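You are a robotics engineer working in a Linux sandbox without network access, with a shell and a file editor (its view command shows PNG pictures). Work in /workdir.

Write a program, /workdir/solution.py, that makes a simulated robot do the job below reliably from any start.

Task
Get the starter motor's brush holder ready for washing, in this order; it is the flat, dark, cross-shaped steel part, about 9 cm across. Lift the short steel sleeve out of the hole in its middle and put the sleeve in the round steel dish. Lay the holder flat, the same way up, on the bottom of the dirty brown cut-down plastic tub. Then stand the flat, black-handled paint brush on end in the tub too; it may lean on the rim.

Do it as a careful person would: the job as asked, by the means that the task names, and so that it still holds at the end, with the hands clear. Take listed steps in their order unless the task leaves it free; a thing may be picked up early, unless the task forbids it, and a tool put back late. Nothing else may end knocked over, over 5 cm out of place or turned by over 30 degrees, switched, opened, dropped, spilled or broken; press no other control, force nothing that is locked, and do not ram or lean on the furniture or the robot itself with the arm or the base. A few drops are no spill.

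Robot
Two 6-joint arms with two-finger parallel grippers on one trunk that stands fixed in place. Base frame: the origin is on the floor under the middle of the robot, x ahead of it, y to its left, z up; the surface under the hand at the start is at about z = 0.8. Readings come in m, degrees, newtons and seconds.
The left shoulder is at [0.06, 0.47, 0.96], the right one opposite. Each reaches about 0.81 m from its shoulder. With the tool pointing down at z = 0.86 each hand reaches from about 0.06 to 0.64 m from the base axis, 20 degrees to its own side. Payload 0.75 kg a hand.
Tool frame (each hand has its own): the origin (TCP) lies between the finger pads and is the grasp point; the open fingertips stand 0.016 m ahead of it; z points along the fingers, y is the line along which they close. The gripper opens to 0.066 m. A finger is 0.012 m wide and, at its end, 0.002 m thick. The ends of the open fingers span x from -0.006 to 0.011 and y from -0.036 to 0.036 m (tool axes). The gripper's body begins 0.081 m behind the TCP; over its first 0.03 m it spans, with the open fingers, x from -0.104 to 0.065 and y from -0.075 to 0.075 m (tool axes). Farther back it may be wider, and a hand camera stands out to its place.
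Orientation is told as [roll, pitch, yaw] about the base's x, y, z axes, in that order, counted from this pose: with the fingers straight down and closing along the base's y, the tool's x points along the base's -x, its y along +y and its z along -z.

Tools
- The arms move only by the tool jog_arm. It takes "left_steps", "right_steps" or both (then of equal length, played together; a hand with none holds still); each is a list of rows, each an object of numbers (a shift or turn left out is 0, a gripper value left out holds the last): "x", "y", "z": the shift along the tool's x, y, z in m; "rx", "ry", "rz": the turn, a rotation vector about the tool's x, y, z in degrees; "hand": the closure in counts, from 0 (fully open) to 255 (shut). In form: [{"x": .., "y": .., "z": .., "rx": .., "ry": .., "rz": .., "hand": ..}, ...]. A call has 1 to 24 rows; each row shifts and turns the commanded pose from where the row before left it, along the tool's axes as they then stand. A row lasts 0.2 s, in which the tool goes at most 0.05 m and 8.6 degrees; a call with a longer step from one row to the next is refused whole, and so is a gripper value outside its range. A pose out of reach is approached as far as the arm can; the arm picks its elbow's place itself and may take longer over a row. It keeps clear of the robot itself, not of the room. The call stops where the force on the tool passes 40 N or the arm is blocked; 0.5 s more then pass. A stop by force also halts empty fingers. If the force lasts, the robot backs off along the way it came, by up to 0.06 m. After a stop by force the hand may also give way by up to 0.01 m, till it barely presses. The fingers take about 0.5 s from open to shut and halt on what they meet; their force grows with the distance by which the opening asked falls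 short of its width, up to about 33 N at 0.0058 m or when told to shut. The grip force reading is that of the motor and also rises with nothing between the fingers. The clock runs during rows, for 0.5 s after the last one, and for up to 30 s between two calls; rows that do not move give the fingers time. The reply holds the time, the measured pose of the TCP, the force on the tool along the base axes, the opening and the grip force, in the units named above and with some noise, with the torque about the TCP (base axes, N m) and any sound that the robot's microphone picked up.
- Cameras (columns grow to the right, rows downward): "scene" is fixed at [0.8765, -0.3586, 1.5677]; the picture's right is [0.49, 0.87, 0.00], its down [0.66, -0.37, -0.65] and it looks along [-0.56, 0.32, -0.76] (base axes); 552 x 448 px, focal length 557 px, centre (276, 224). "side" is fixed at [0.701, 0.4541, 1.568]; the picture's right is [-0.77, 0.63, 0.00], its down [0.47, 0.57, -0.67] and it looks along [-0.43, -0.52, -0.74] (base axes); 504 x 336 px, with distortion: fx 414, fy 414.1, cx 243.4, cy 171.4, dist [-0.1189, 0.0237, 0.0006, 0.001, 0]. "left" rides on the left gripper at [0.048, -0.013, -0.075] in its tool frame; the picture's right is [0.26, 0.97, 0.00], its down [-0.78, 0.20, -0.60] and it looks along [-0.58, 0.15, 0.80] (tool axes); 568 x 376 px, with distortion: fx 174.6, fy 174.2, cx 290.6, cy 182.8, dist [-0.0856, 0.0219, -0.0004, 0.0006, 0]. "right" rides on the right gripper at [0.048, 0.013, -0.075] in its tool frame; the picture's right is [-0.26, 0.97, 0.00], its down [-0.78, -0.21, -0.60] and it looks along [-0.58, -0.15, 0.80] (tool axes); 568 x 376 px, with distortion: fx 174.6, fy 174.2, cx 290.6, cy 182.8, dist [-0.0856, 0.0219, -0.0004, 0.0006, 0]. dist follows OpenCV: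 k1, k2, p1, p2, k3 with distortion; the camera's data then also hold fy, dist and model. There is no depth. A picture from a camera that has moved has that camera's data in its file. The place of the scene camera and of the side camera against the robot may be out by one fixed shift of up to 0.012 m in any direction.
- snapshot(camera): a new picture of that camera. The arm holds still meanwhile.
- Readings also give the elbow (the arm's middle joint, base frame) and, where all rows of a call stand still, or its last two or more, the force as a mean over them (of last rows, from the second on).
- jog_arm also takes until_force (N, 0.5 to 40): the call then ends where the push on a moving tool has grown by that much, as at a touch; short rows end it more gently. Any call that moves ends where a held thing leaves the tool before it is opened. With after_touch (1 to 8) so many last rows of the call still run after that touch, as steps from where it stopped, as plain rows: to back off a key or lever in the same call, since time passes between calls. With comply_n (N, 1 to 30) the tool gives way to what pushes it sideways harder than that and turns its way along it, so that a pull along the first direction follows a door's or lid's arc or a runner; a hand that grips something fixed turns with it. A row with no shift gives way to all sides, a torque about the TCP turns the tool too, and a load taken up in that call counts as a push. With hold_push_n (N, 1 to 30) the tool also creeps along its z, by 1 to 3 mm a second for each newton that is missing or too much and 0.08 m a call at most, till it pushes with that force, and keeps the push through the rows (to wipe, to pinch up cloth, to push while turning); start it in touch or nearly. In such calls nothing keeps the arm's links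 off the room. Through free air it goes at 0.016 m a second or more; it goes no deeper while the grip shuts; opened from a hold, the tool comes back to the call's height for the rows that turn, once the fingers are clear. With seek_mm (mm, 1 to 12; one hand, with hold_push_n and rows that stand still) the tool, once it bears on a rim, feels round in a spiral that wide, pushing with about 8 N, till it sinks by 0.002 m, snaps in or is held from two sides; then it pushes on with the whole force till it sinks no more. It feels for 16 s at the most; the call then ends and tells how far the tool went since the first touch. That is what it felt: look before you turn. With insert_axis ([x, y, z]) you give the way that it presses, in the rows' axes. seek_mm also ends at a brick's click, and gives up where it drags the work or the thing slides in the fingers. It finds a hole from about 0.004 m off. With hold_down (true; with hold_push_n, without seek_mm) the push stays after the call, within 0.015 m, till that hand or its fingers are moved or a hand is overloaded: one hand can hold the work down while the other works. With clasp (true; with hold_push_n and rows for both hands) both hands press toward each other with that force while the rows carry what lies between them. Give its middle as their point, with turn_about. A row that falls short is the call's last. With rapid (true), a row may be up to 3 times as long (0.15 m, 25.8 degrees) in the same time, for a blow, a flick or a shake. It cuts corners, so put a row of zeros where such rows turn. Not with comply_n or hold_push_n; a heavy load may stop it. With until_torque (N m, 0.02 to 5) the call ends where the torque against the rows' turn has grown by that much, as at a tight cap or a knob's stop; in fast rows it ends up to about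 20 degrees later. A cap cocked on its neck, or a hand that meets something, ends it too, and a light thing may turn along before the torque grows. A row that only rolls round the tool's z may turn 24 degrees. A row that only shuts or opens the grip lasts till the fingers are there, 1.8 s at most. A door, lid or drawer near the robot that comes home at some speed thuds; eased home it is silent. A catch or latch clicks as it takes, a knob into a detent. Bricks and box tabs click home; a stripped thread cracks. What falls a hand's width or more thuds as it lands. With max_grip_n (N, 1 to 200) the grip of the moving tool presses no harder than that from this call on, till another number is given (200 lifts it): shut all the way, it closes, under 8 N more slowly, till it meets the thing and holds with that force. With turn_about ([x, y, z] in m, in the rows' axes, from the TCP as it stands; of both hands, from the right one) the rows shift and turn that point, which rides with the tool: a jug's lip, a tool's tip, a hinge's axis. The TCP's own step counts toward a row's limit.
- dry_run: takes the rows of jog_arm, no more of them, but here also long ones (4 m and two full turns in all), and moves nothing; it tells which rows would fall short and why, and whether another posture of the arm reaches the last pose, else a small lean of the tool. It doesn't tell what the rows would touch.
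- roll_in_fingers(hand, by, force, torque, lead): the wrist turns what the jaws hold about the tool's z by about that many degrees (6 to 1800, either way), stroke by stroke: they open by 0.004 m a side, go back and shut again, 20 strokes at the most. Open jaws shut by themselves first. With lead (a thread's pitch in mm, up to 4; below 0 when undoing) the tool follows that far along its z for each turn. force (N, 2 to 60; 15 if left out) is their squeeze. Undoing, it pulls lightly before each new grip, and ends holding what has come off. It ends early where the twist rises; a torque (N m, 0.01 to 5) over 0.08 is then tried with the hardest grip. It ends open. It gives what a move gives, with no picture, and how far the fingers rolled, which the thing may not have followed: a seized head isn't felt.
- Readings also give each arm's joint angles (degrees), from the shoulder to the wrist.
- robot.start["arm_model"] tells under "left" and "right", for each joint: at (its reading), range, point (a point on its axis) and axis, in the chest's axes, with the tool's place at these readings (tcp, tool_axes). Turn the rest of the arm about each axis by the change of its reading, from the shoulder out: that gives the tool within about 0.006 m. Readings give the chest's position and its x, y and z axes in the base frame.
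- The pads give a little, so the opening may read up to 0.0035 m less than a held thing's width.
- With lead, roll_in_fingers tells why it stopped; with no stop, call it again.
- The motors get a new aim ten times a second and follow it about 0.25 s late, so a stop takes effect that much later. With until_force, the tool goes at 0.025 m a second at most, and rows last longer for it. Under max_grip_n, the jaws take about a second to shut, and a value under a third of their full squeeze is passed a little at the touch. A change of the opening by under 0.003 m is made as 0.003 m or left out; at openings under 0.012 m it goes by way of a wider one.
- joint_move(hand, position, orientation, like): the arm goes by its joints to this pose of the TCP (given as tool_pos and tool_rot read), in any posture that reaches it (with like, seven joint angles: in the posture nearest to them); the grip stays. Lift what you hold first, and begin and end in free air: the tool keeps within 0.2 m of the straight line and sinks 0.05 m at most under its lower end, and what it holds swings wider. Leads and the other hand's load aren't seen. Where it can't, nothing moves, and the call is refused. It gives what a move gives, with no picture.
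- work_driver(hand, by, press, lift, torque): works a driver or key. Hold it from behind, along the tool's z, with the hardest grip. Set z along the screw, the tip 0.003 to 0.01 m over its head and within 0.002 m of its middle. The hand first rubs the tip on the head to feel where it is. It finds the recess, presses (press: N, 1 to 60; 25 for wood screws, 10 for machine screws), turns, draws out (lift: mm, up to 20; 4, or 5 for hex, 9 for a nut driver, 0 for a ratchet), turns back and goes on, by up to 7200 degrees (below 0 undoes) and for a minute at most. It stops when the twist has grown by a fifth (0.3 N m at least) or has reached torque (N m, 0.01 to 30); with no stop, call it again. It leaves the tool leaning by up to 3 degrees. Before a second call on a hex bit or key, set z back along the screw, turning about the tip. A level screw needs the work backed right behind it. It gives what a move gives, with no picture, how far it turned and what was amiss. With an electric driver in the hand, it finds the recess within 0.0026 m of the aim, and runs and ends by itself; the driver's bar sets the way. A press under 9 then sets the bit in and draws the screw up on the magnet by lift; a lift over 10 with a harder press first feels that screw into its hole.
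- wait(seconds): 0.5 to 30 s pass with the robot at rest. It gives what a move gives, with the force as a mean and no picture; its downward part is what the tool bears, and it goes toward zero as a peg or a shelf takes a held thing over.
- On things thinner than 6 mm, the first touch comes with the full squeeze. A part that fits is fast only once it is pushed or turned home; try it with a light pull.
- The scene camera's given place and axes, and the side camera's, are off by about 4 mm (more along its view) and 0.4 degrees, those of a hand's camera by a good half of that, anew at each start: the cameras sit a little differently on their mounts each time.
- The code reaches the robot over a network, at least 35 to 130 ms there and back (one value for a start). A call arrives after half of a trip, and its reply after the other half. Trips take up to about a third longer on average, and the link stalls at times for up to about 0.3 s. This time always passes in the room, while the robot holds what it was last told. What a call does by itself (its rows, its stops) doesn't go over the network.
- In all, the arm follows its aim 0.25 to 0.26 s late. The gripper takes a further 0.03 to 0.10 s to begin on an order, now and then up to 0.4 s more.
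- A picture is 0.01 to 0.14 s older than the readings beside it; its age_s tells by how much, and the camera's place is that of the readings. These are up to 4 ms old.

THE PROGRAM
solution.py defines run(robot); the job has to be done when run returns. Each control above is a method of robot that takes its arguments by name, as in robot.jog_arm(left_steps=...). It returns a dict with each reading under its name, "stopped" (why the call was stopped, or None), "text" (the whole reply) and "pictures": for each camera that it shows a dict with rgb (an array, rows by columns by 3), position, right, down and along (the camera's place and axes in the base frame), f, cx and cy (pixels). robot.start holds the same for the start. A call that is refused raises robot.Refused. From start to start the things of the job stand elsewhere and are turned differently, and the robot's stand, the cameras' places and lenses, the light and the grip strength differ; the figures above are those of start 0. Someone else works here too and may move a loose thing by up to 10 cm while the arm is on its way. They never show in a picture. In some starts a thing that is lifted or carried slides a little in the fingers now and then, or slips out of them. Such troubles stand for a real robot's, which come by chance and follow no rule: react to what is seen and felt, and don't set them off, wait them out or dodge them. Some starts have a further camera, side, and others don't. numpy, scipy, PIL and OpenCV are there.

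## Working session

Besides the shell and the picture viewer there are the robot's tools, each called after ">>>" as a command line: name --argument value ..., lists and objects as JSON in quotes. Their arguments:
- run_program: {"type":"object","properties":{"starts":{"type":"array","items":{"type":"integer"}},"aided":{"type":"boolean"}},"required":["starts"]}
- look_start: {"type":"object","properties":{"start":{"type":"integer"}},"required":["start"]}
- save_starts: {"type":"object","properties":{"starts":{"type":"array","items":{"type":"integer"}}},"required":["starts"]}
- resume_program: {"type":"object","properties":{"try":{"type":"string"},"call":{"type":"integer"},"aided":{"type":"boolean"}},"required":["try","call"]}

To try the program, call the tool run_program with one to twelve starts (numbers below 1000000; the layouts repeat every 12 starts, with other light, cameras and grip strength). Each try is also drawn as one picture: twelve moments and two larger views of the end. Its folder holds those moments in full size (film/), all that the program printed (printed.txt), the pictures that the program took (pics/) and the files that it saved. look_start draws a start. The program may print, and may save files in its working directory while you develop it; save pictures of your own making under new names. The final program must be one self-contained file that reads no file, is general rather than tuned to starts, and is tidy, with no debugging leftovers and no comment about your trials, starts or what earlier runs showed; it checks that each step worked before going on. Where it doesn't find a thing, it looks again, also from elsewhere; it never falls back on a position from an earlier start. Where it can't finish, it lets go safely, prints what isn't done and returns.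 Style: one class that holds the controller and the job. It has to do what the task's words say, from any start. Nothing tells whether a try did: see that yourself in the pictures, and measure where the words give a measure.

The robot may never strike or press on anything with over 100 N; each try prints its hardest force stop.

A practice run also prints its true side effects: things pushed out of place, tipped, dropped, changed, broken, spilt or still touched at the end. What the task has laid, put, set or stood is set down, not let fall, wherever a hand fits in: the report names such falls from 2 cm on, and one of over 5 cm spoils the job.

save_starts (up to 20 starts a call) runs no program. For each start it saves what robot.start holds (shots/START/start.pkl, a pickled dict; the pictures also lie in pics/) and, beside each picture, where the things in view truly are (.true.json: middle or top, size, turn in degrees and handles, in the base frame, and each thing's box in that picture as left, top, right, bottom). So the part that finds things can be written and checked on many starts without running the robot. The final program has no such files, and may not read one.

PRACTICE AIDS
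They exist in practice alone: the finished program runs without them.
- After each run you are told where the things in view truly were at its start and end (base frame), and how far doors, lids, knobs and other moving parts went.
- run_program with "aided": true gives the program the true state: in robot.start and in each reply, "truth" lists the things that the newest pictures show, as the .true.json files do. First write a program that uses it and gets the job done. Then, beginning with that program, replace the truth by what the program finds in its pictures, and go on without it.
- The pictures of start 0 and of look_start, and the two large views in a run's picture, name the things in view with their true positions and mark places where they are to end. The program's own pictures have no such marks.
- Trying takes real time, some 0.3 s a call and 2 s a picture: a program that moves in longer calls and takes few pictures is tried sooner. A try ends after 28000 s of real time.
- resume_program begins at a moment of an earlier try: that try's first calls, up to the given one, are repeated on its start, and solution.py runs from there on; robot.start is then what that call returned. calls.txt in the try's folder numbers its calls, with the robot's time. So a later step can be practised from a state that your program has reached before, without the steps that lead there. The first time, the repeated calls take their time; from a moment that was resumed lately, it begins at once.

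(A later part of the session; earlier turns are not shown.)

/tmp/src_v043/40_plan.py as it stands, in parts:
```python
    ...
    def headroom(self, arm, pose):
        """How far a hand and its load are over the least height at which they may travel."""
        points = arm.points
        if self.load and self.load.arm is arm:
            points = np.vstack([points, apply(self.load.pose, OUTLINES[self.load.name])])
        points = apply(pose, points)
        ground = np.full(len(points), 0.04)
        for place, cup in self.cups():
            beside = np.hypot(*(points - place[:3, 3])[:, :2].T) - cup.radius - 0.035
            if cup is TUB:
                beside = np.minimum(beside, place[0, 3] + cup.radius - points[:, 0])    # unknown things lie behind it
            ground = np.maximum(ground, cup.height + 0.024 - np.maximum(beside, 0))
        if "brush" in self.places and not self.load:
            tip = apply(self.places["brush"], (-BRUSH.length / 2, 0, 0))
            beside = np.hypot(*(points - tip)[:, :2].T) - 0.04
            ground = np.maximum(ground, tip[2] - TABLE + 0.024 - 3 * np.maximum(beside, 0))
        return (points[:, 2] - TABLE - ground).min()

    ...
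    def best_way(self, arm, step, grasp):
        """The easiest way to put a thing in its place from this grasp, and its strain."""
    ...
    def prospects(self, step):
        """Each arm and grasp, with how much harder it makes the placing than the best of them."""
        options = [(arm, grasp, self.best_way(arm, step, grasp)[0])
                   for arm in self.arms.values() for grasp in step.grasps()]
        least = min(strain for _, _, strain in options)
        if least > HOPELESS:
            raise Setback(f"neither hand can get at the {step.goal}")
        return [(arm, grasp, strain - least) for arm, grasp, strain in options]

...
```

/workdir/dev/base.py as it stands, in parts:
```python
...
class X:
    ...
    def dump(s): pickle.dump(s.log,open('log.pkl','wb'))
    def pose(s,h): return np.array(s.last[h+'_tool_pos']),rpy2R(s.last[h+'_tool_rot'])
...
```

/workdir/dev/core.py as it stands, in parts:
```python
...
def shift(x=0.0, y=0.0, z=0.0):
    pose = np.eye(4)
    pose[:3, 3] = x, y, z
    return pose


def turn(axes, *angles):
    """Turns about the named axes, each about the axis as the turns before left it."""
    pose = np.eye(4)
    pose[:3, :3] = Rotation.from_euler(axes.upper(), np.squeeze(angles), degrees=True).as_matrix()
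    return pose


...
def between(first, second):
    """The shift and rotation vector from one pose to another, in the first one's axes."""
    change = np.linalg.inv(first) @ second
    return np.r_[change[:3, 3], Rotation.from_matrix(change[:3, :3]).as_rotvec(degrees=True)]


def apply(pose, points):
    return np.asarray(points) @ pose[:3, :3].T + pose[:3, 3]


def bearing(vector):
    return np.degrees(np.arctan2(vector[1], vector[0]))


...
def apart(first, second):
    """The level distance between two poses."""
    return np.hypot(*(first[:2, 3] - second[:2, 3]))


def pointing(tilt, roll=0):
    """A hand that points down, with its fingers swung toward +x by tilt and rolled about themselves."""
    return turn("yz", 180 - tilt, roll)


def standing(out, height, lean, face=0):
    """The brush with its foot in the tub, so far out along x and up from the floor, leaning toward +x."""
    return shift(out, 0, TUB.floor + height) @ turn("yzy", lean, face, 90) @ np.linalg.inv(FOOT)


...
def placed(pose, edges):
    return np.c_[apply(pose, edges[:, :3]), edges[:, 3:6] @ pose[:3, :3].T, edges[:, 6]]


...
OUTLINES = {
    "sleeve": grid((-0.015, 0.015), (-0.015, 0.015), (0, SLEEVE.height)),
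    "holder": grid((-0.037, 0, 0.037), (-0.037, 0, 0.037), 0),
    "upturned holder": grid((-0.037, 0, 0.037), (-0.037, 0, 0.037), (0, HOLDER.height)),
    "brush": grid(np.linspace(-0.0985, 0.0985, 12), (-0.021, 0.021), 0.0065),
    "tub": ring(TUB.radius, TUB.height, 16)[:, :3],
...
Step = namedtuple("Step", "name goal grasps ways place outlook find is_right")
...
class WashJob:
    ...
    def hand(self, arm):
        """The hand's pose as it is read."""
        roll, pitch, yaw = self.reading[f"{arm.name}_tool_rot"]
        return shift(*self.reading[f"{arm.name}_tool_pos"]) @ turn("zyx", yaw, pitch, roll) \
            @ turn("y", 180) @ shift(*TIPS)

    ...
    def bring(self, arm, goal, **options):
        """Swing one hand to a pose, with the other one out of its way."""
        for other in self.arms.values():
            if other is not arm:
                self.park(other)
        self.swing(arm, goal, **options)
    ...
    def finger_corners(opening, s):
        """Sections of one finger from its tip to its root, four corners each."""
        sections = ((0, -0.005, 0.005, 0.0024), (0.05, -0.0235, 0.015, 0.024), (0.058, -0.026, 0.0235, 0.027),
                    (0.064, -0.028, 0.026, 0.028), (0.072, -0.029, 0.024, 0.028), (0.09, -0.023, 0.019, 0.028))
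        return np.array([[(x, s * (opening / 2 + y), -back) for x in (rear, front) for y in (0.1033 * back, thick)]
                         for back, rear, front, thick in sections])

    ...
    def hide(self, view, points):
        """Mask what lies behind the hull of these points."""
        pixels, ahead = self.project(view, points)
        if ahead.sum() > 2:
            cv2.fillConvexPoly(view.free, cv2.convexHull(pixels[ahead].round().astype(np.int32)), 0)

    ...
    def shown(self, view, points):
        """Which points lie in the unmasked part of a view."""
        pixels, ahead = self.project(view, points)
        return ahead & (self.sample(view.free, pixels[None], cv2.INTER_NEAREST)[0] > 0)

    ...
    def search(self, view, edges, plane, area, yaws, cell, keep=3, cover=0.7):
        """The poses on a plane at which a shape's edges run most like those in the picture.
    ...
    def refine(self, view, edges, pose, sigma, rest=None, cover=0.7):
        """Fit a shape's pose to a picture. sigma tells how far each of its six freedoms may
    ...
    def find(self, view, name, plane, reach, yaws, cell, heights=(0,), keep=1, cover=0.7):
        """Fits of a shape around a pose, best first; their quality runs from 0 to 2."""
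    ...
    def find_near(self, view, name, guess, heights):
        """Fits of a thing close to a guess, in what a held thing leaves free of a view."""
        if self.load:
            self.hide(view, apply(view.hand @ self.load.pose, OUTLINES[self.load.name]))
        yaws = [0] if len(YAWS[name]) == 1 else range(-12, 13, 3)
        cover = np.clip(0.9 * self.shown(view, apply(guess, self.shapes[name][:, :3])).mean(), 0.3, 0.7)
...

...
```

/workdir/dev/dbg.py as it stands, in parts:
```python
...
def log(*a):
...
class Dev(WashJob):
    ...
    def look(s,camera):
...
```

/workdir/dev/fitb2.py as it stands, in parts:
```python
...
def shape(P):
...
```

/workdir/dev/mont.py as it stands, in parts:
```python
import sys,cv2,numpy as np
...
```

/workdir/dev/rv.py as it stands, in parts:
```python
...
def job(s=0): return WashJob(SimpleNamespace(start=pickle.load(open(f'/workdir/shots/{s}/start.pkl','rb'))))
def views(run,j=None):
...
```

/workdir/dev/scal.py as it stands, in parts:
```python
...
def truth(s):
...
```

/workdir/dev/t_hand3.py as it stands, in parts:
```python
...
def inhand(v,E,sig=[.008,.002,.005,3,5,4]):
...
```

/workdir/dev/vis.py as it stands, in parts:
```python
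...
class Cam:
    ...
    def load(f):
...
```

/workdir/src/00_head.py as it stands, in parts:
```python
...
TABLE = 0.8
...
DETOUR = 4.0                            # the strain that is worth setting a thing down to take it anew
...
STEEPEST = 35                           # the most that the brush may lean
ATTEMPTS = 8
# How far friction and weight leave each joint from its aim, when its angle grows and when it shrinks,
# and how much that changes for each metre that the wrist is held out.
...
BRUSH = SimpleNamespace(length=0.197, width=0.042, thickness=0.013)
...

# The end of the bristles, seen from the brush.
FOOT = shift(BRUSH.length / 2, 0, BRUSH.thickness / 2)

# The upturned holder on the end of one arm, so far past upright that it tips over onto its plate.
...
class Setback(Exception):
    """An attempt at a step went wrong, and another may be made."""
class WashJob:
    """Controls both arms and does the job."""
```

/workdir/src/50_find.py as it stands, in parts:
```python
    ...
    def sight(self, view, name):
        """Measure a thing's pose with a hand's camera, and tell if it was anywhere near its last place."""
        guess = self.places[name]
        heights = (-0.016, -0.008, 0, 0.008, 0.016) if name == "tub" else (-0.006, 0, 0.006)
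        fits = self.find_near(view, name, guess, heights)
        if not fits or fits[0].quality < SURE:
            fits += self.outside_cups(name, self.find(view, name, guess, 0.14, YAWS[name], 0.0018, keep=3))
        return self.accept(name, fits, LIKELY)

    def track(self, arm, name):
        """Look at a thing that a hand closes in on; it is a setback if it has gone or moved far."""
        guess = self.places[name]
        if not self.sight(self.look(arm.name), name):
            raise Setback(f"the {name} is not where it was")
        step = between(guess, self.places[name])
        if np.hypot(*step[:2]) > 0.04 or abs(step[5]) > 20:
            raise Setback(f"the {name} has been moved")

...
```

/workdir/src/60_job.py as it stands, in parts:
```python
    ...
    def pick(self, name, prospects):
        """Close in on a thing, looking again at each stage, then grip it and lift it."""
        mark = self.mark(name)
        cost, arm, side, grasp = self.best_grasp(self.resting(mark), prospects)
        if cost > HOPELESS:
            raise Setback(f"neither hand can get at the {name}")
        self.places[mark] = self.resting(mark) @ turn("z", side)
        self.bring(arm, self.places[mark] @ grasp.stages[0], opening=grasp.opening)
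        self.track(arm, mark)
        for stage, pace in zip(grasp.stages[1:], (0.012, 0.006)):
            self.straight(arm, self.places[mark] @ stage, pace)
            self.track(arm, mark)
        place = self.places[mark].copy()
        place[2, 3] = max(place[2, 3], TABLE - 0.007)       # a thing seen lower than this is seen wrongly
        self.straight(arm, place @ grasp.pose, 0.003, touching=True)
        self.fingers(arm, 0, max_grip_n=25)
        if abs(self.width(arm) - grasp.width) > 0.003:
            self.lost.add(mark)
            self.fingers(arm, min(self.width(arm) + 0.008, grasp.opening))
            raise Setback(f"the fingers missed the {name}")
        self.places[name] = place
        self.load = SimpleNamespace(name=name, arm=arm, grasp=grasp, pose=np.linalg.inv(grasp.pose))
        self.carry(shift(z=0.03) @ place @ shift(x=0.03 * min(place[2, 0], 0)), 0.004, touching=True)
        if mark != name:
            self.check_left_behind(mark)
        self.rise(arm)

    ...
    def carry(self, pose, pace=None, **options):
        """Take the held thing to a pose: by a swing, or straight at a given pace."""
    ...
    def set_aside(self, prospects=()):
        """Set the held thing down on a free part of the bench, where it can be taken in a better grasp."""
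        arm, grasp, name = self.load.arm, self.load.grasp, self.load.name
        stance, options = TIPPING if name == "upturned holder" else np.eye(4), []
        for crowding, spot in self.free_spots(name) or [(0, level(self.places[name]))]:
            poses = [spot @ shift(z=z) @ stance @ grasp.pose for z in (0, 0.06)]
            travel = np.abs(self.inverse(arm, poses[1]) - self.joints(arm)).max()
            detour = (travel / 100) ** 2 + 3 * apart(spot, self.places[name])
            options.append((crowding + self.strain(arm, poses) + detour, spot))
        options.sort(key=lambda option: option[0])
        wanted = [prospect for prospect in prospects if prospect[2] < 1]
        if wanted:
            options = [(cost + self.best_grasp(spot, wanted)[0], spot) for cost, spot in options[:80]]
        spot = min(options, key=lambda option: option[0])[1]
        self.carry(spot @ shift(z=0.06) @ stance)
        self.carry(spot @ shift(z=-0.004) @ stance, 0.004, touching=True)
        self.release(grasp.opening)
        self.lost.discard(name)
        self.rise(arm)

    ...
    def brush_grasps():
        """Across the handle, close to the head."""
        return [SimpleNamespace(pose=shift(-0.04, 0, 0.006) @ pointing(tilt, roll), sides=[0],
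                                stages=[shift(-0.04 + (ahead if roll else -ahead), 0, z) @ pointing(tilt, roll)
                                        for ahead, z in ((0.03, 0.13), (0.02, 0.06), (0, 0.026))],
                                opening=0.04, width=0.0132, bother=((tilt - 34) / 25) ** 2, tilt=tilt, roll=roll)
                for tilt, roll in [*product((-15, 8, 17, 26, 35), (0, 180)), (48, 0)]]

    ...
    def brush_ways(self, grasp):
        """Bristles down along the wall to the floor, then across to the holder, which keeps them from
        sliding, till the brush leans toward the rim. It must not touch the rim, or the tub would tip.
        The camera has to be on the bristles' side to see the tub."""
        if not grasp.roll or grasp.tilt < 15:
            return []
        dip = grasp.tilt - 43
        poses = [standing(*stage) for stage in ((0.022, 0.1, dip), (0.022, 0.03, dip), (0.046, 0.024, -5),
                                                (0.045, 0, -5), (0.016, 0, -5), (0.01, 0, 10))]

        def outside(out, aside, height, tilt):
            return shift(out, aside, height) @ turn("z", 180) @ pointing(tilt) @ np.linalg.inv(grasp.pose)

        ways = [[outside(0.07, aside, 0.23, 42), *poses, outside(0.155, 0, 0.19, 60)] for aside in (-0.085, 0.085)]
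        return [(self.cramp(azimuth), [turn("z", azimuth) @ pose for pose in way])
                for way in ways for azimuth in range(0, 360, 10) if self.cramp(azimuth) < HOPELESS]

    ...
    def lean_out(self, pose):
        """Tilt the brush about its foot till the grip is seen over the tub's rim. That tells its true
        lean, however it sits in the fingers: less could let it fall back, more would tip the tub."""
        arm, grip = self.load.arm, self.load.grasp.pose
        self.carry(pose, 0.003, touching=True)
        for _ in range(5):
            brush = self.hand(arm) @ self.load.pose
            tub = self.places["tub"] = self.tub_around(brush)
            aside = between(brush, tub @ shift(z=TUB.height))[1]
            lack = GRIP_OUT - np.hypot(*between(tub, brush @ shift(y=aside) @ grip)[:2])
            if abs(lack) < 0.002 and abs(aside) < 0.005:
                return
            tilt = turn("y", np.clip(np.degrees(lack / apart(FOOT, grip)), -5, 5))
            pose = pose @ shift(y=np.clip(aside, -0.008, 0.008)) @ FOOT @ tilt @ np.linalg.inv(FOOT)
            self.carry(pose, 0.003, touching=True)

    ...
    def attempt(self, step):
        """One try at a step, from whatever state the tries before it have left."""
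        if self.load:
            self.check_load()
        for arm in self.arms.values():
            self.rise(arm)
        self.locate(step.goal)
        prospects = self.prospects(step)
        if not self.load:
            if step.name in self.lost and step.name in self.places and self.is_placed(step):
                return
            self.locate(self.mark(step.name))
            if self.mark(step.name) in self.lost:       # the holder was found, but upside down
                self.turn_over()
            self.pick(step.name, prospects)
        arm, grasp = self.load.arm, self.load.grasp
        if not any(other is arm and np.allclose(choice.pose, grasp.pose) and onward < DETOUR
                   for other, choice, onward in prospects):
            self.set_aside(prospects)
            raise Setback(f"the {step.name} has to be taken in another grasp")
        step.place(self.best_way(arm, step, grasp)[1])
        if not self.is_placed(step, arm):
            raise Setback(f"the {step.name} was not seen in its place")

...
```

View /tmp/m.png

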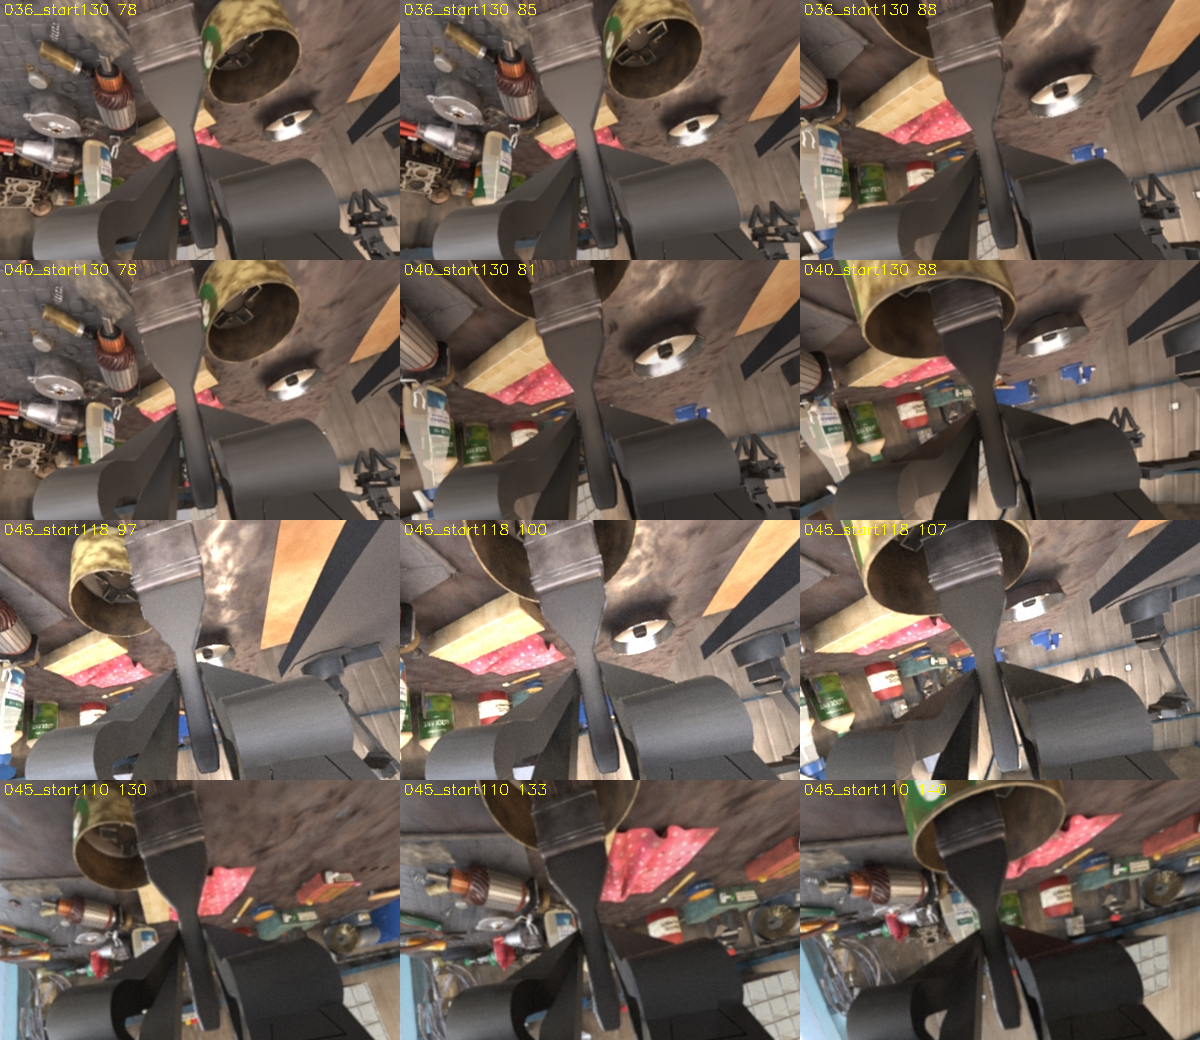

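```bash
cd /workdir; cat dev/t_hand3.py; cat > dev/t_in.py <<'E'
import sys;sys.path.insert(0,'/workdir/dev')
from rv import *
import os
j=job(0)
def unhide(v):
    v.free=np.ones(v.bgr.shape[:2],np.uint8)
    for s in (-1, 1):
        c = j.finger_corners(v.width, s)
        for near, far in zip(c, c[1:]): j.hide(v,apply(v.hand,np.linspace(near, far, 6).reshape(-1, 3)))
    v.free[-94:]=0;v.free[[0,-1]]=v.free[:,[0,-1]]=0;v.free=cv2.erode(v.free,np.ones((5,5),np.uint8))
def collect():
    R=[]
    for d in sorted(glob.glob('/workdir/runs/0[3-9]*_start*')):
        run=d.split('/')[-1]
        if not os.path.exists(d+'/views.pkl'): continue
        try: V=views(run,j)
        except Exception as e: print(run,'skip',e);continue
        for k,v in enumerate(V):
            if not(v.load and v.load[0]=='brush' and v.camera==v.load[1] and 'brush' in v.truth and k+1<len(V)): continue
            tub=V[k+1].places['tub']
            if np.allclose(tub,v.places['tub']): continue
            b=v.truth['brush'];y=np.radians(b['yaw']);t=np.radians(b['tilt'])
            z0,z1=b['foot_top_z'];
            h=abs(np.cos(t));axis=np.array([np.cos(y)*h,np.sin(y)*h,-np.sqrt(1-h*h)])
            M=v.hand@v.load[2]
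            up=tub[:3,2];ax=np.cross([0,0,1],up);C=Rotation.from_rotvec(ax).as_matrix()
            a=M[:3,:3].T@C@axis
            v.true=np.degrees(np.arctan2(-a[2],a[0]));v.run=run;unhide(v);del v.truth,v.image;R.append(v)
    pickle.dump(R,open('/tmp/inhand.pkl','wb'));print(len(R))
if __name__=='__main__': collect()
E
python dev/t_in.py
```

```text
import sys,time,copy;sys.path.insert(0,'/workdir/dev')
from rv import *
j=job();R=pickle.load(open('/tmp/hand.pkl','rb'));E=j.shapes['brush']
def shrink(v,f):
    w=copy.copy(v);w.image=cv2.resize(v.image,None,fx=1/f,fy=1/f,interpolation=cv2.INTER_AREA);w.free=cv2.resize(v.free,w.image.shape[1::-1],interpolation=cv2.INTER_NEAREST)
    w.focal=v.focal/f;w.centre=(v.centre+.5)/f-.5;return w
G=shift(-.04,0,.006)
def inhand(v,E,sig=[.008,.002,.005,3,5,4]):
    v.free[4:-4,4:-4]=1;Eg=placed(np.linalg.inv(G),E);rest=v.hand@v.load[2]@G;w=shrink(v,2)
    fits=[j.refine(w,Eg,rest@shift(x,0,z)@turn('z',t),sig,rest=rest,cover=.6) for x,z,t in grid((-.008,-.004,0,.004,.008),(-.008,-.004,0,.004),(-3,0,3))]
    fits.sort(key=lambda f:-f[1])
    P,q=max((j.refine(v,Eg,f[0],sig,rest=rest,cover=.6) for f in fits[:4]),key=lambda f:f[1])
    return P@np.linalg.inv(G),q,between(rest,P)
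def lean(tub,B,u): return np.degrees(np.arcsin(-(np.linalg.inv(tub)@B)[:2,0]@u))
def go(E,show=False,**k):
  O=[];ims=[]
  for run,rows in R:
    o=[]
    for r in rows:
        v=r['v'];B=v.hand@v.load[2];F,q,d=inhand(v,E,**k);r['F']=F;r['q']=q
        o.append([lean(r['tub'],B,r['u'])-r['true_lean'],lean(r['tub'],F,r['u'])-r['true_lean'],q,*(1e3*d[:3]),d[4],
          *[1e3*(apply(np.linalg.inv(r['tub'])@P,(0,0,.0065))-r['true_centre'])[2] for P in(B,F)],
          *[1e3*(apply(np.linalg.inv(r['tub'])@P,(0,0,.0065))-r['true_centre'])[:2]@r['u'] for P in(B,F)]])
        if len(ims)<2 and len(O)%7==0 and r is rows[0]:
            im=cv2.resize(v.bgr[:270,200:360],None,fx=3,fy=3,interpolation=cv2.INTER_CUBIC)
            for p in j.project(v,apply(F,E[:,:3]))[0]: cv2.circle(im,(int(3*(p[0]-200)+1.5),int(3*p[1]+1.5)),1,(0,255,0),-1)
            ims.append(im)
    O.append(o)
  O=np.array(O);np.set_printoptions(precision=2)
  print('leanerr before,after,q,dx,dy,dz,dpitch,zerr before,after,rerr before,after')
  for k in (0,1): print(O[:,k].mean(0),'\n',O[:,k].std(0))
  print('between looks',np.std(O[:,0,6]-O[:,1,6]))
  if show: cv2.imwrite('/tmp/m.png',np.hstack(ims))
  return O
if __name__=='__main__':
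    O=go(E,True);pickle.dump(R,open('/tmp/hand2.pkl','wb'))
178
```

```bash
cd /workdir; cat > dev/t_in2.py <<'E'
import sys,time;sys.path.insert(0,'/workdir/dev')
from rv import *
j=job(0);R=pickle.load(open('/tmp/inhand.pkl','rb'));E=j.shapes['brush'];G=shift(-.04,0,.006)
Eg=placed(np.linalg.inv(G),E)
def meas(v,mode):
    rest=v.hand@v.load[2]@G
    S=[(s,a,p) for a in range(-12,49,4) for s,p in j.search(v,Eg,rest@turn('y',a),(-.01,.01,-.004,.004),range(-6,7,3),.001,keep=1,cover=.6)]
    S.sort(key=lambda s:-s[0]);s,a,p=S[0]
    F=[j.refine(v,Eg,p,[.004,.002,.002,2,5,3],cover=.6) for s,a,p in S[:4]]
    P,q=max(F,key=lambda f:f[1])
    return s,a,between(rest,P)[4],q,between(rest,P)[:3]*1e3
for mode in sys.argv[1:]:
    O=[];t=time.time()
    for v in R:
        v.image=np.sqrt(v.bgr[...,::-1].astype(np.float32)+4);f=v.free
        if mode=='all': v.free=f.copy();v.free[4:-4,4:-4]=1
        s,a,b,q,d=meas(v,mode);O.append((v.true,a,b,s,q,*d));v.free=f;del v.image
        if abs(v.true)>9 or abs(a-v.true)>9: print(v.run,v.call,np.round(O[-1],2).tolist())
    O=np.array(O);np.set_printoptions(precision=2);print(mode,(time.time()-t)/len(R),'true',O[:,0].mean(),O[:,0].std(),'scan',np.median(O[:,1]-O[:,0]),(O[:,1]-O[:,0]).std(),'refine',np.median(O[:,2]-O[:,0]),(O[:,2]-O[:,0]).std(),np.percentile(O[:,3],[0,10,50]),np.percentile(O[:,4],[0,10,50]))
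E
python dev/t_in2.py all > /tmp/a.txt & python dev/t_in2.py mask > /tmp/b.txt; wait; tail -30 /tmp/a.txt; tail -1 /tmp/b.txt; wc -l /tmp/a.txt /tmp/b.txt
```

```text
035_start130 97 [3.31, -12.0, 0.21, 0.48, 0.8, 3.81, -0.35, -1.41]
035_start140 202 [-1.96, -12.0, -3.74, 0.55, 0.77, -7.92, -0.38, -2.27]
036_start128 64 [-2.14, 8.0, -1.29, 0.55, 0.68, 0.94, -0.54, -0.51]
036_start128 73 [-2.9, -12.0, -9.54, 0.41, 0.64, -0.43, -0.85, -2.66]
040_start128 61 [-1.91, 8.0, 6.3, 0.47, 0.58, -1.54, -1.76, 1.67]
040_start128 64 [-1.11, 8.0, 1.62, 0.56, 0.65, -1.23, -1.12, -0.3]
040_start128 73 [-5.15, 4.0, -1.0, 0.4, 0.61, -1.35, -1.21, 0.62]
040_start140 67 [-2.51, 8.0, 5.5, 0.54, 0.66, 1.44, -1.4, 2.55]
047_start166 74 [20.74, 20.0, 24.01, 0.47, 0.75, 9.08, -0.65, -1.58]
047_start166 84 [28.55, -8.0, 29.35, 0.46, 0.68, 9.25, -0.76, -3.01]
047_start166 87 [33.88, 36.0, 34.85, 0.47, 0.67, 7.6, -0.31, -6.48]
047_start166 96 [41.56, 44.0, 43.04, 0.6, 0.87, 5.85, -0.11, -10.6]
047_start166 98 [42.91, 44.0, 42.79, 0.55, 0.86, 5.96, -0.06, -11.64]
047_start166 100 [42.56, 44.0, 41.97, 0.51, 0.79, 5.31, 0.01, -10.46]
047_start166 102 [42.58, 44.0, 42.76, 0.52, 0.8, 5.37, -0.14, -8.91]
all 0.3030168367235848 true 0.4591205106627518 7.958490018465325 scan -0.6132764359514891 4.574367791775226 refine -1.0236734057726882 3.001683486245956 [0.39 0.44 0.52] [0.58 0.66 0.74]
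mask 0.2878165271844757 true 0.4591205106627518 7.958490018465325 scan 0.6872687535468925 7.815614733751512 refine -1.0987081700127939 2.6183085866659956 [0.28 0.35 0.43] [0.63 0.68 0.75]
  16 /tmp/a.txt
  20 /tmp/b.txt
  36 total
```

```bash
cd /workdir; head -19 /tmp/b.txt | cut -c1-100; cat > dev/t_share.py <<'E'
import sys;sys.path.insert(0,'/workdir/dev')
from rv import *
j=job(0);R=pickle.load(open('/tmp/inhand.pkl','rb'));v=R[0];arm=j.arms['right'];rim=j.shapes['tub'][:,:3]
def share(tilt,out,h,dip,e=0):
    g=shift(-.04,0,.006)@pointing(tilt,180);B=shift(-e)@standing(out,h,dip);w=SimpleNamespace(**vars(v));w.pose=B@g@arm.mount;w.free=v.free.copy()
    j.hide(w,apply(B,OUTLINES['brush']));return j.shown(w,rim).mean()
for tilt in (17,26,35,50):
    for out,h in((.022,.03),(.03,.024)):
        print(tilt,out,h,' '.join(f"{d}:{share(tilt,out,h,d):.2f}/{share(tilt,out,h,d,.012):.2f}" for d in(-26,-17,-8,0,5)))
E
python dev/t_share.py
```

```text
030_start132 72 [-1.37, -12.0, -4.36, 0.32, 0.75, -1.34, -0.34, -0.15]
030_start133 74 [-2.27, 48.0, -1.78, 0.28, 0.69, -5.04, -0.35, -0.28]
035_start130 85 [7.71, 48.0, 6.63, 0.34, 0.63, 0.26, -0.67, 1.43]
036_start130 99 [-1.79, 28.0, -5.67, 0.38, 0.72, 1.16, -0.43, -0.27]
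036_start130 101 [-2.19, 28.0, -1.4, 0.36, 0.76, 0.95, -0.37, -0.49]
036_start130 103 [-2.05, 28.0, -4.73, 0.37, 0.71, 0.37, -0.52, 1.03]
040_start128 64 [-1.11, 8.0, 1.44, 0.5, 0.75, -1.36, -0.85, -0.56]
040_start128 73 [-5.15, 4.0, -1.69, 0.31, 0.63, -1.07, -0.89, -0.37]
040_start140 64 [-1.25, 8.0, -2.71, 0.41, 0.75, 0.78, -0.53, -2.35]
040_start140 76 [-2.45, -12.0, -2.6, 0.4, 0.68, 1.34, -0.38, -3.6]
040_start140 78 [-1.74, -12.0, -2.64, 0.42, 0.71, 1.3, -0.34, -3.69]
045_start123 130 [-2.76, 48.0, -6.51, 0.37, 0.68, 0.08, -0.4, -1.74]
047_start166 74 [20.74, 20.0, 23.89, 0.36, 0.75, 9.03, -0.53, -1.67]
047_start166 84 [28.55, 28.0, 29.39, 0.34, 0.7, 9.3, -0.73, -3.01]
047_start166 87 [33.88, 36.0, 34.96, 0.46, 0.7, 7.65, -0.33, -6.25]
047_start166 96 [41.56, 44.0, 42.73, 0.59, 0.89, 5.73, -0.06, -11.15]
047_start166 98 [42.91, 44.0, 42.26, 0.52, 0.9, 5.7, 0.06, -12.31]
047_start166 100 [42.56, 44.0, 41.41, 0.47, 0.79, 4.97, 0.15, -11.07]
047_start166 102 [42.58, 44.0, 42.52, 0.48, 0.78, 5.35, 0.0, -9.74]
17 0.022 0.03 -26:0.19/0.11 -17:0.17/0.11 -8:0.14/0.10 0:0.13/0.11 5:0.12/0.10
17 0.03 0.024 -26:0.26/0.20 -17:0.24/0.20 -8:0.23/0.18 0:0.21/0.18 5:0.20/0.17
26 0.022 0.03 -26:0.27/0.20 -17:0.27/0.21 -8:0.28/0.23 0:0.27/0.21 5:0.28/0.22
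26 0.03 0.024 -26:0.32/0.27 -17:0.32/0.27 -8:0.33/0.28 0:0.36/0.30 5:0.36/0.30
35 0.022 0.03 -26:0.33/0.29 -17:0.34/0.29 -8:0.37/0.31 0:0.38/0.32 5:0.40/0.34
35 0.03 0.024 -26:0.37/0.32 -17:0.40/0.34 -8:0.42/0.38 0:0.46/0.40 5:0.47/0.42
50 0.022 0.03 -26:0.43/0.38 -17:0.47/0.41 -8:0.50/0.43 0:0.54/0.47 5:0.57/0.50
50 0.03 0.024 -26:0.48/0.42 -17:0.52/0.46 -8:0.56/0.49 0:0.62/0.53 5:0.66/0.58
```

```bash
cd /workdir; cat > dev/t_in3.py <<'E'
import sys,time;sys.path.insert(0,'/workdir/dev')
from rv import *
j=job(0);R=pickle.load(open('/tmp/inhand.pkl','rb'));E=j.shapes['brush'];G=shift(-.04,0,.006)
Eg=placed(np.linalg.inv(G),E)
def meas(v,mode):
    rest=v.hand@v.load[2]@G
    if mode=='a':
        F=[j.refine(v,Eg,rest@turn('y',a),[.004,.002,.002,2,5,3],cover=.6) for a in range(0,46,5)]
    elif mode=='b':
        F=[j.refine(v,Eg,p,[.004,.002,.002,2,5,3],cover=.6) for a in range(0,49,6) for s,p in j.search(v,Eg,rest@turn('y',a),(-.01,.01,-.003,.003),(-3,0,3),.001,keep=1,cover=.6)]
    elif mode=='c':
        F=[(lambda f:(f[0],f[1]+s))(j.refine(v,Eg,p,[.004,.002,.002,2,5,3],cover=.6)) for a in range(0,49,6) for s,p in j.search(v,Eg,rest@turn('y',a),(-.01,.01,-.003,.003),(-3,0,3),.001,keep=1,cover=.6)]
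    elif mode=='d':
        F=[(f.pose@G,f.quality) for a in range(0,49,4) for f in j.find(v,'brush',rest@turn('y',a)@np.linalg.inv(G),(-.01,.01,-.003,.003),(-3,0,3),.001,cover=.6)]
    P,q=max(F,key=lambda f:f[1])
    return between(rest,P)[4],q,between(rest,P)[:3]*1e3
for mode in sys.argv[1:]:
    O=[];t=time.time()
    for v in R:
        v.image=np.sqrt(v.bgr[...,::-1].astype(np.float32)+4)
        b,q,d=meas(v,mode);O.append((v.true,b,q,*d));del v.image
        if abs(v.true)>9 or abs(b-v.true)>7 or b>7: print(' ',v.run,v.call,np.round(O[-1],1).tolist())
    O=np.array(O);np.set_printoptions(precision=2);print(mode,round((time.time()-t)/len(R),2),'err',np.median(O[:,1]-O[:,0]).round(1),(O[:,1]-O[:,0]).std().round(1),np.percentile(O[:,2],[0,10,50]),O[:,3:].std(0))
E
for m in a b c d; do OMP_NUM_THREADS=1 python dev/t_in3.py $m > /tmp/$m.txt & done; wait; for m in a b c d; do tail -16 /tmp/$m.txt; done
```

```text
  035_start126 81 [-1.1, 33.3, 0.5, 2.5, -0.1, 3.2]
  035_start126 88 [-3.0, 10.2, 0.5, 0.5, -0.6, -0.9]
  035_start126 92 [-3.2, 44.6, 0.5, 0.1, -0.1, 5.8]
  035_start130 85 [7.7, -1.2, 0.7, 0.4, -0.3, -5.2]
  035_start140 59 [-0.8, 10.0, 0.6, 5.2, -1.3, 5.6]
  040_start124 60 [9.0, 10.2, 0.7, 0.2, -0.4, -1.8]
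  040_start128 73 [-5.1, 5.1, 0.6, -1.6, -1.2, 1.4]
  047_start166 74 [20.7, 30.5, 0.5, 1.1, -0.3, -0.3]
  047_start166 84 [28.5, 0.9, 0.5, -1.5, 0.5, 0.1]
  047_start166 87 [33.9, 36.1, 0.7, 6.4, -1.8, 0.4]
  047_start166 96 [41.6, 42.7, 0.8, 5.6, -0.2, -10.2]
  047_start166 98 [42.9, 42.2, 0.6, 4.4, -0.1, -7.1]
  047_start166 100 [42.6, 41.9, 0.7, 4.6, -0.0, -7.9]
  047_start166 102 [42.6, 37.8, 0.6, 1.1, -0.4, -5.5]
a 0.2 err -0.1 5.6 [0.49 0.66 0.74] [2.5  0.4  2.34]
  036_start119 60 [1.2, 7.7, 0.7, -3.5, -1.7, 4.8]
  036_start121 64 [-3.0, 40.3, 0.6, -5.4, -1.2, 7.4]
  036_start128 64 [-2.1, 5.3, 0.8, 2.2, -0.2, -0.9]
  040_start119 60 [6.2, 7.9, 0.8, -0.4, -1.1, 0.7]
  040_start124 60 [9.0, 10.2, 0.7, 0.2, -0.4, -1.8]
  040_start140 67 [-2.5, 4.6, 0.7, 1.0, -1.3, 2.8]
  045_start123 130 [-2.8, 7.9, 0.6, -0.8, -1.7, 5.9]
  047_start166 74 [20.7, 23.9, 0.8, 9.0, -0.5, -1.6]
  047_start166 84 [28.5, 34.1, 0.6, 7.8, -0.2, -4.9]
  047_start166 87 [33.9, 35.0, 0.7, 7.6, -0.3, -6.2]
  047_start166 96 [41.6, 42.7, 0.9, 5.7, -0.1, -11.1]
  047_start166 98 [42.9, 42.3, 0.9, 5.8, 0.1, -12.3]
  047_start166 100 [42.6, 41.4, 0.8, 5.0, 0.2, -11.2]
  047_start166 102 [42.6, 42.5, 0.8, 5.4, 0.0, -9.8]
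  047_start166 150 [-4.2, 4.6, 0.8, -7.0, 0.0, 1.7]
b 0.36 err -0.4 4.3 [0.59 0.67 0.75] [3.43 0.43 2.43]
  035_start130 88 [7.3, 8.7, 1.1, 4.0, 0.7, -2.9]
  036_start144 63 [4.2, 9.1, 1.0, -1.4, -0.5, 1.0]
  040_start119 60 [6.2, 7.9, 1.2, -0.4, -1.1, 0.7]
  040_start124 60 [9.0, 10.2, 1.1, 0.2, -0.4, -1.8]
  040_start140 67 [-2.5, 4.6, 1.1, 1.0, -1.3, 2.8]
  047_start166 74 [20.7, 23.9, 1.1, 9.0, -0.5, -1.6]
  047_start166 84 [28.5, 30.3, 0.9, 8.2, -0.7, -4.2]
  047_start166 87 [33.9, 35.0, 1.2, 7.6, -0.3, -6.2]
  047_start166 96 [41.6, 42.7, 1.4, 5.7, -0.1, -11.1]
  047_start166 98 [42.9, 42.3, 1.3, 5.8, 0.1, -12.3]
  047_start166 100 [42.6, 41.7, 1.1, 4.6, -0.0, -8.3]
  047_start166 102 [42.6, 42.5, 1.1, 5.4, 0.0, -9.8]
  047_start166 150 [-4.2, 4.6, 1.2, -7.0, 0.0, 1.7]
c 0.36 err -0.6 2.5 [0.91 1.04 1.16] [3.41 0.39 2.14]
  040_start119 60 [6.2, 7.7, 1.2, 0.2, -0.8, -0.5]
  040_start119 63 [5.7, 11.8, 1.2, -2.3, -2.5, 7.3]
  040_start124 60 [9.0, 11.6, 1.1, 0.8, -0.5, -1.0]
  040_start124 63 [8.3, 11.9, 1.1, 1.1, -0.5, -1.5]
  045_start109 116 [0.6, 7.9, 1.2, -1.6, -1.6, 5.3]
  045_start110 130 [2.6, 8.0, 1.2, -1.3, -1.6, 4.3]
  045_start110 133 [3.2, 7.7, 1.1, 2.3, -0.6, -2.0]
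  045_start118 109 [-3.1, 3.9, 1.1, -3.7, -1.6, 7.8]
  047_start166 74 [20.7, 24.1, 1.1, 9.1, -0.5, -1.6]
  047_start166 84 [28.5, 28.3, 0.9, 8.7, -0.5, -3.9]
  047_start166 87 [33.9, 35.7, 1.1, 8.0, -0.5, -5.5]
  047_start166 96 [41.6, 43.8, 1.4, 6.3, -0.2, -10.4]
  047_start166 98 [42.9, 43.6, 1.4, 6.4, -0.2, -11.0]
  047_start166 100 [42.6, 43.6, 1.3, 6.1, -0.2, -9.4]
  047_start166 102 [42.6, 43.8, 1.3, 6.6, -0.1, -11.1]
d 0.65 err 2.5 2.6 [0.88 1.02 1.15] [3.61 0.53 3.03]
```

```bash
cd /workdir; cat > dev/t_hts.py <<'E'
import sys,os,time;sys.path.insert(0,'/workdir/dev')
from rv import *
j=job(0);n=0;Q=[]
for d in sorted(glob.glob('/workdir/runs/0[3-9]*_start*'))[int(sys.argv[1])::4]:
    run=d.split('/')[-1]
    if not os.path.exists(d+'/views.pkl'): continue
    try: V=views(run,j)
    except Exception as e: continue
    for k,v in enumerate(V):
        if not(v.load and v.load[0]!='sleeve' and v.camera==v.load[1] and 'tub' in v.places and 'holder' in v.places): continue
        if apart(v.hand,v.places['tub'])>.2 or v.hand[2,3]<.86: continue
        g=v.places['tub'];a,b=(j.find_near(v,'tub',g,h) for h in(np.arange(-2,3)*.008,np.arange(-4,5)*.008));n+=1
        if not a: continue
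        if b[0].quality>a[0].quality+1e-6: print(run,v.call,v.load[0],f"{a[0].quality:.2f} -> {b[0].quality:.2f}",(a[0].pose[:3,3]*1e3),(b[0].pose[:3,3]*1e3))
print(n)
E
for m in 0 1 2 3; do OMP_NUM_THREADS=1 python dev/t_hts.py $m > /tmp/$m.txt & done; wait; cat /tmp/[0-3].txt
```

```text
030_start130 78 brush 0.82 -> 1.78 [ 505.4 -134.7  799.7] [516.4 -88.5 830.3]
030_start130 81 brush 1.28 -> 1.35 [502.9 -95.8 808.4] [502.8 -95.4 808.2]
040_start130 78 brush 1.41 -> 1.80 [517.9 -88.9 830. ] [517.9 -89.  830.1]
040_start130 81 brush 1.56 -> 1.58 [510.5 -97.9 815.4] [510.5 -97.2 814.9]
047_start166 64 brush 1.34 -> 1.67 [519.8 -86.7 824. ] [519.9 -86.7 824.1]
047_start166 67 brush 0.52 -> 0.61 [503.1 -73.7 836.7] [499.9 -55.  856.9]
047_start166 74 brush 1.12 -> 1.57 [520.  -86.6 823.9] [519.3 -86.6 824.3]
047_start166 77 brush 0.12 -> 0.61 [512.3 -92.2 808. ] [497.2 -79.5 847.4]
047_start166 84 brush 1.22 -> 1.60 [523.4 -80.6 820.4] [521.2 -85.2 823.7]
047_start166 87 brush 1.25 -> 1.25 [535.9 -67.2 806.4] [535.9 -66.3 806. ]
047_start166 147 brush 1.63 -> 1.71 [536.2  -5.2 822.3] [536.2  -5.2 822.3]
85
036_start130 78 brush 0.83 -> 1.83 [ 504.8 -121.7  794.6] [516.8 -84.7 831. ]
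036_start130 85 brush 1.47 -> 1.64 [513.  -82.4 827.9] [513.  -82.6 828.1]
56
035_start130 78 brush 0.75 -> 1.79 [505.2 -68.1 807.8] [518.  -87.4 831.3]
035_start130 85 brush 1.33 -> 1.53 [513.2 -83.7 827.9] [513.3 -83.9 828. ]
54
70
```

```bash
cd /workdir; python - <<'E'
import re
def sub(f,a,b):
    s=open(f).read();assert s.count(a)==1,(f,a,s.count(a));open(f,'w').write(s.replace(a,b))
sub('src/00_head.py','''# The end of the bristles, seen from the brush.
FOOT = shift(BRUSH.length / 2, 0, BRUSH.thickness / 2)
''','''# The end of the bristles and the place where the handle is gripped, seen from the brush.
FOOT = shift(BRUSH.length / 2, 0, BRUSH.thickness / 2)
GRIP = shift(-0.04, 0, 0.006)
''')
sub('src/00_head.py','''ATTEMPTS = 8
''','''SLIDE = 9                               # the turn of the brush in the fingers that calls for a new plan
ATTEMPTS = 8
''')
f='src/50_find.py'
sub(f,'''heights = (-0.016, -0.008, 0, 0.008, 0.016) if name == "tub" else (-0.006, 0, 0.006)''','''heights = np.linspace(-0.032, 0.032, 9) if name == "tub" else (-0.006, 0, 0.006)''')
sub(f,'''        guess = self.places[name]
        if not self.sight(self.look(arm.name), name):
''','''        guess, view = self.places[name], self.look(arm.name)
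        if self.load and self.load.name == "brush":
            self.check_seat(view)
        if not self.sight(view, name):
''')
sub(f,'''    def track(self, arm, name):
''','''    def check_seat(self, view):
        """Measure how the brush sits in the fingers; it is a setback if it has swung about the grip."""
        load, edges, fits = self.load, placed(np.linalg.inv(GRIP), self.shapes["brush"]), []
        taken = view.hand @ np.linalg.inv(load.first_grasp.pose) @ GRIP
        for droop in range(-6, 55, 6):
            for score, start in self.search(view, edges, taken @ turn("y", droop), (-0.01, 0.01, -0.003, 0.003),
                                            (-3, 0, 3), 0.001, keep=1, cover=0.6):
                pose, share = self.refine(view, edges, start, [0.004, 0.002, 0.002, 2, 5, 3], cover=0.6)
                fits.append((score + share, pose))
        quality, grip = max(fits, key=lambda fit: fit[0], default=(0, None))
        slide = between(view.hand @ load.pose @ GRIP, grip)[4] if quality > 0.8 else 0
        if abs(slide) > SLIDE:
            load.pose = np.linalg.inv(view.hand) @ grip @ np.linalg.inv(GRIP)
            changes = dict(pose=np.linalg.inv(load.pose), tilt=load.grasp.tilt + slide)
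            load.grasp = SimpleNamespace(**{**vars(load.grasp), **changes})
            raise Setback("the brush has slid in the fingers")

    def track(self, arm, name):
''')
f='src/40_plan.py'
sub(f,'''            ground = np.maximum(ground, cup.height + 0.024 - np.maximum(beside, 0))
''','''            rim = cup.height + max(place[2, 3] - TABLE, 0)
            ground = np.maximum(ground, rim + 0.024 - np.maximum(beside, 0))
''')
sub(f,'''        """Each arm and grasp, with how much harder it makes the placing than the best of them."""
        options = [(arm, grasp, self.best_way(arm, step, grasp)[0])
                   for arm in self.arms.values() for grasp in step.grasps()]
''','''        """Each arm and grasp, the present one too, with how much harder it makes the placing than the best of them."""
        choices = list(product(self.arms.values(), step.grasps()))
        if self.load:
            choices.append((self.load.arm, self.load.grasp))
        options = [(arm, grasp, self.best_way(arm, step, grasp)[0]) for arm, grasp in choices]
''')
f='src/60_job.py'
sub(f,'''        self.load = SimpleNamespace(name=name, arm=arm, grasp=grasp, pose=np.linalg.inv(grasp.pose))
''','''        self.load = SimpleNamespace(name=name, arm=arm, grasp=grasp, first_grasp=grasp, pose=np.linalg.inv(grasp.pose))
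''')
sub(f,'''        arm, grasp, name = self.load.arm, self.load.grasp, self.load.name
''','''        arm, grasp, name = self.load.arm, self.load.first_grasp, self.load.name
''')
sub(f,'''        self.carry(spot @ shift(z=0.06) @ stance)
        self.carry(spot @ shift(z=-0.004) @ stance, 0.004, touching=True)
''','''        above = spot @ shift(z=0.06) @ stance @ grasp.pose
        sunk = -min(apply(above @ self.load.pose, OUTLINES[name])[:, 2].min() - TABLE - 0.04, 0)
        self.bring(arm, shift(z=sunk) @ above)
        self.load.pose = np.linalg.inv(grasp.pose)      # the bench turns back what has slid in the fingers
        self.carry(spot @ shift(z=-0.004) @ stance, 0.004, touching=True)
''')
sub(f,'''pose=shift(-0.04, 0, 0.006) @ pointing(tilt, roll), sides=[0],''','''pose=GRIP @ pointing(tilt, roll), sides=[0],''')
sub(f,'''        The camera has to be on the bristles' side to see the tub."""
        if not grasp.roll or grasp.tilt < 15:
            return []
        dip = grasp.tilt - 43
        poses = [standing(*stage) for stage in ((0.022, 0.1, dip), (0.022, 0.03, dip), (0.046, 0.024, -5),
''','''        To see the tub, the camera has to be on the bristles' side, and the fingers have to slant toward them."""
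        if not grasp.roll or grasp.tilt < 20:
            return []
        dip = min(grasp.tilt - 43, 5)
        poses = [standing(*stage) for stage in ((0.025, 0.1, dip), (0.025, 0.03, dip), (0.046, 0.024, -5),
''')
sub(f,'''        arm, grip = self.load.arm, self.load.grasp.pose
        self.carry(pose, 0.003, touching=True)
''','''        arm = self.load.arm
        self.carry(pose, 0.003, touching=True)
''')
sub(f,'''brush @ shift(y=aside) @ grip)''','''brush @ shift(y=aside) @ GRIP)''')
sub(f,'''apart(FOOT, grip)''','''apart(FOOT, GRIP)''')
sub(f,'''        if not any(other is arm and np.allclose(choice.pose, grasp.pose) and onward < DETOUR
                   for other, choice, onward in prospects):
''','''        if not any(other is arm and choice is grasp and onward < DETOUR for other, choice, onward in prospects):
''')
E
grep -n "grasps()" src/*.py; cat >> dev/dbg.py <<'E'
_cs=WashJob.check_seat
def _check_seat(s,view):
    try: _cs(s,view)
    finally: log('   SEAT tilt %.0f'%s.load.grasp.tilt,(between(s.load.first_grasp.pose,s.load.grasp.pose)*[1e3,1e3,1e3,1,1,1]))
Dev.check_seat=_check_seat
E
dev/build.sh dev
```

```text
src/40_plan.py:75:        choices = list(product(self.arms.values(), step.grasps()))
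src/60_job.py:108:    def sleeve_grasps():
src/60_job.py:135:    def holder_grasps():
src/60_job.py:182:    def brush_grasps():
```

```bash
cd /workdir; cat > dev/t_pl2.py <<'E'
import sys;sys.path.insert(0,'/workdir/dev')
from rv import *
T={0:(.55,-.03),1:(.532,-.088),2:(.5,-.08),3:(.5,-.03),4:(.55,.02),8:(.584,-.056),10:(.518,-.106)}
j=job(0);st=Step("brush","tub",j.brush_grasps,j.brush_ways,None,None,None,None);arm=j.arms['right']
for k,t in T.items():
    j.places={'tub':shift(*t,TABLE)};d=bearing(np.subtract(t,(.06,-.47)))
    for yaw in (0,30,60):
        j.inside={'holder':turn('z',d)@shift(.01,0,.004)@turn('z',yaw)};o=[]
        for tilt in (26,35,45,55,65,75,85):
            g=SimpleNamespace(pose=GRIP@pointing(tilt,180),tilt=tilt,roll=180);c,w=j.best_way(arm,st,g);o.append(f"{tilt}:{c:.1f}@{bearing(w[3][:2,3]):.0f}")
        print(k,yaw,' '.join(o))
E
python dev/t_pl2.py
```

```text
0 0 26:0.9@-170 35:0.4@-170 45:0.3@-170 55:0.9@-110 65:3.9@-160 75:9.9@-160 85:22.7@-90
0 30 26:0.9@-160 35:0.4@-160 45:0.3@-160 55:0.7@-160 65:3.3@-150 75:9.2@-150 85:23.1@-160
0 60 26:0.8@-110 35:0.4@-110 45:0.3@-110 55:0.7@-120 65:3.4@-120 75:9.3@-130 85:23.1@-110
1 0 26:0.3@-100 35:0.2@-100 45:0.1@170 55:0.2@-100 65:0.5@180 75:2.4@-120 85:5.8@170
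1 30 26:0.5@-170 35:0.3@-170 45:0.2@-170 55:0.3@-170 65:0.5@-160 75:2.0@-150 85:6.2@-170
1 60 26:0.6@-110 35:0.4@-110 45:0.3@-120 55:0.4@-120 65:0.5@-120 75:1.9@-130 85:6.3@-110
2 0 26:0.2@-90 35:0.1@-90 45:0.1@-90 55:0.1@-90 65:0.3@180 75:0.9@-100 85:3.3@-90
2 30 26:0.6@-170 35:0.4@-170 45:0.3@-160 55:0.4@-160 65:0.4@-160 75:0.9@-160 85:3.7@-170
2 60 26:0.5@-110 35:0.3@-110 45:0.2@-110 55:0.3@-110 65:0.4@-110 75:0.9@-120 85:3.7@-110
3 0 26:0.4@-170 35:0.2@-90 45:0.1@-90 55:0.3@-170 65:0.9@-100 75:3.8@-110 85:9.0@180
3 30 26:0.6@-160 35:0.4@-160 45:0.2@-160 55:0.3@-160 65:0.8@-160 75:3.5@-150 85:9.4@-160
3 60 26:0.6@-110 35:0.4@-110 45:0.2@-110 55:0.3@-110 65:0.8@-110 75:3.5@-120 85:9.4@-110
4 0 26:2.7@-110 35:1.3@-110 45:0.9@-110 55:3.9@-120 65:9.2@-120 75:22.6@-120 85:47.5@180
4 30 26:2.1@-150 35:0.9@-150 45:0.6@-150 55:3.1@-150 65:8.4@-150 75:21.8@-150 85:47.8@-160
4 60 26:2.1@-120 35:0.9@-120 45:0.6@-120 55:3.1@-120 65:8.4@-120 75:21.8@-120 85:47.8@-110
8 0 26:1.2@-170 35:0.6@-170 45:0.4@-110 55:1.4@-120 65:4.9@-120 75:12.5@-160 85:28.0@170
8 30 26:1.1@-160 35:0.5@-160 45:0.3@-170 55:0.9@-160 65:4.3@-150 75:11.8@-150 85:28.4@-170
8 60 26:1.0@-120 35:0.5@-120 45:0.3@-120 55:0.9@-130 65:4.2@-130 75:11.7@-130 85:28.4@-120
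10 0 26:0.2@170 35:0.1@170 45:0.1@170 55:0.1@170 65:0.3@170 75:0.8@180 85:3.0@170
10 30 26:0.5@-170 35:0.3@-170 45:0.2@-170 55:0.3@-170 65:0.4@-170 75:0.8@-160 85:3.4@-170
10 60 26:0.6@-110 35:0.4@-110 45:0.3@-120 55:0.4@-120 65:0.4@-120 75:0.8@-120 85:3.5@-110
```

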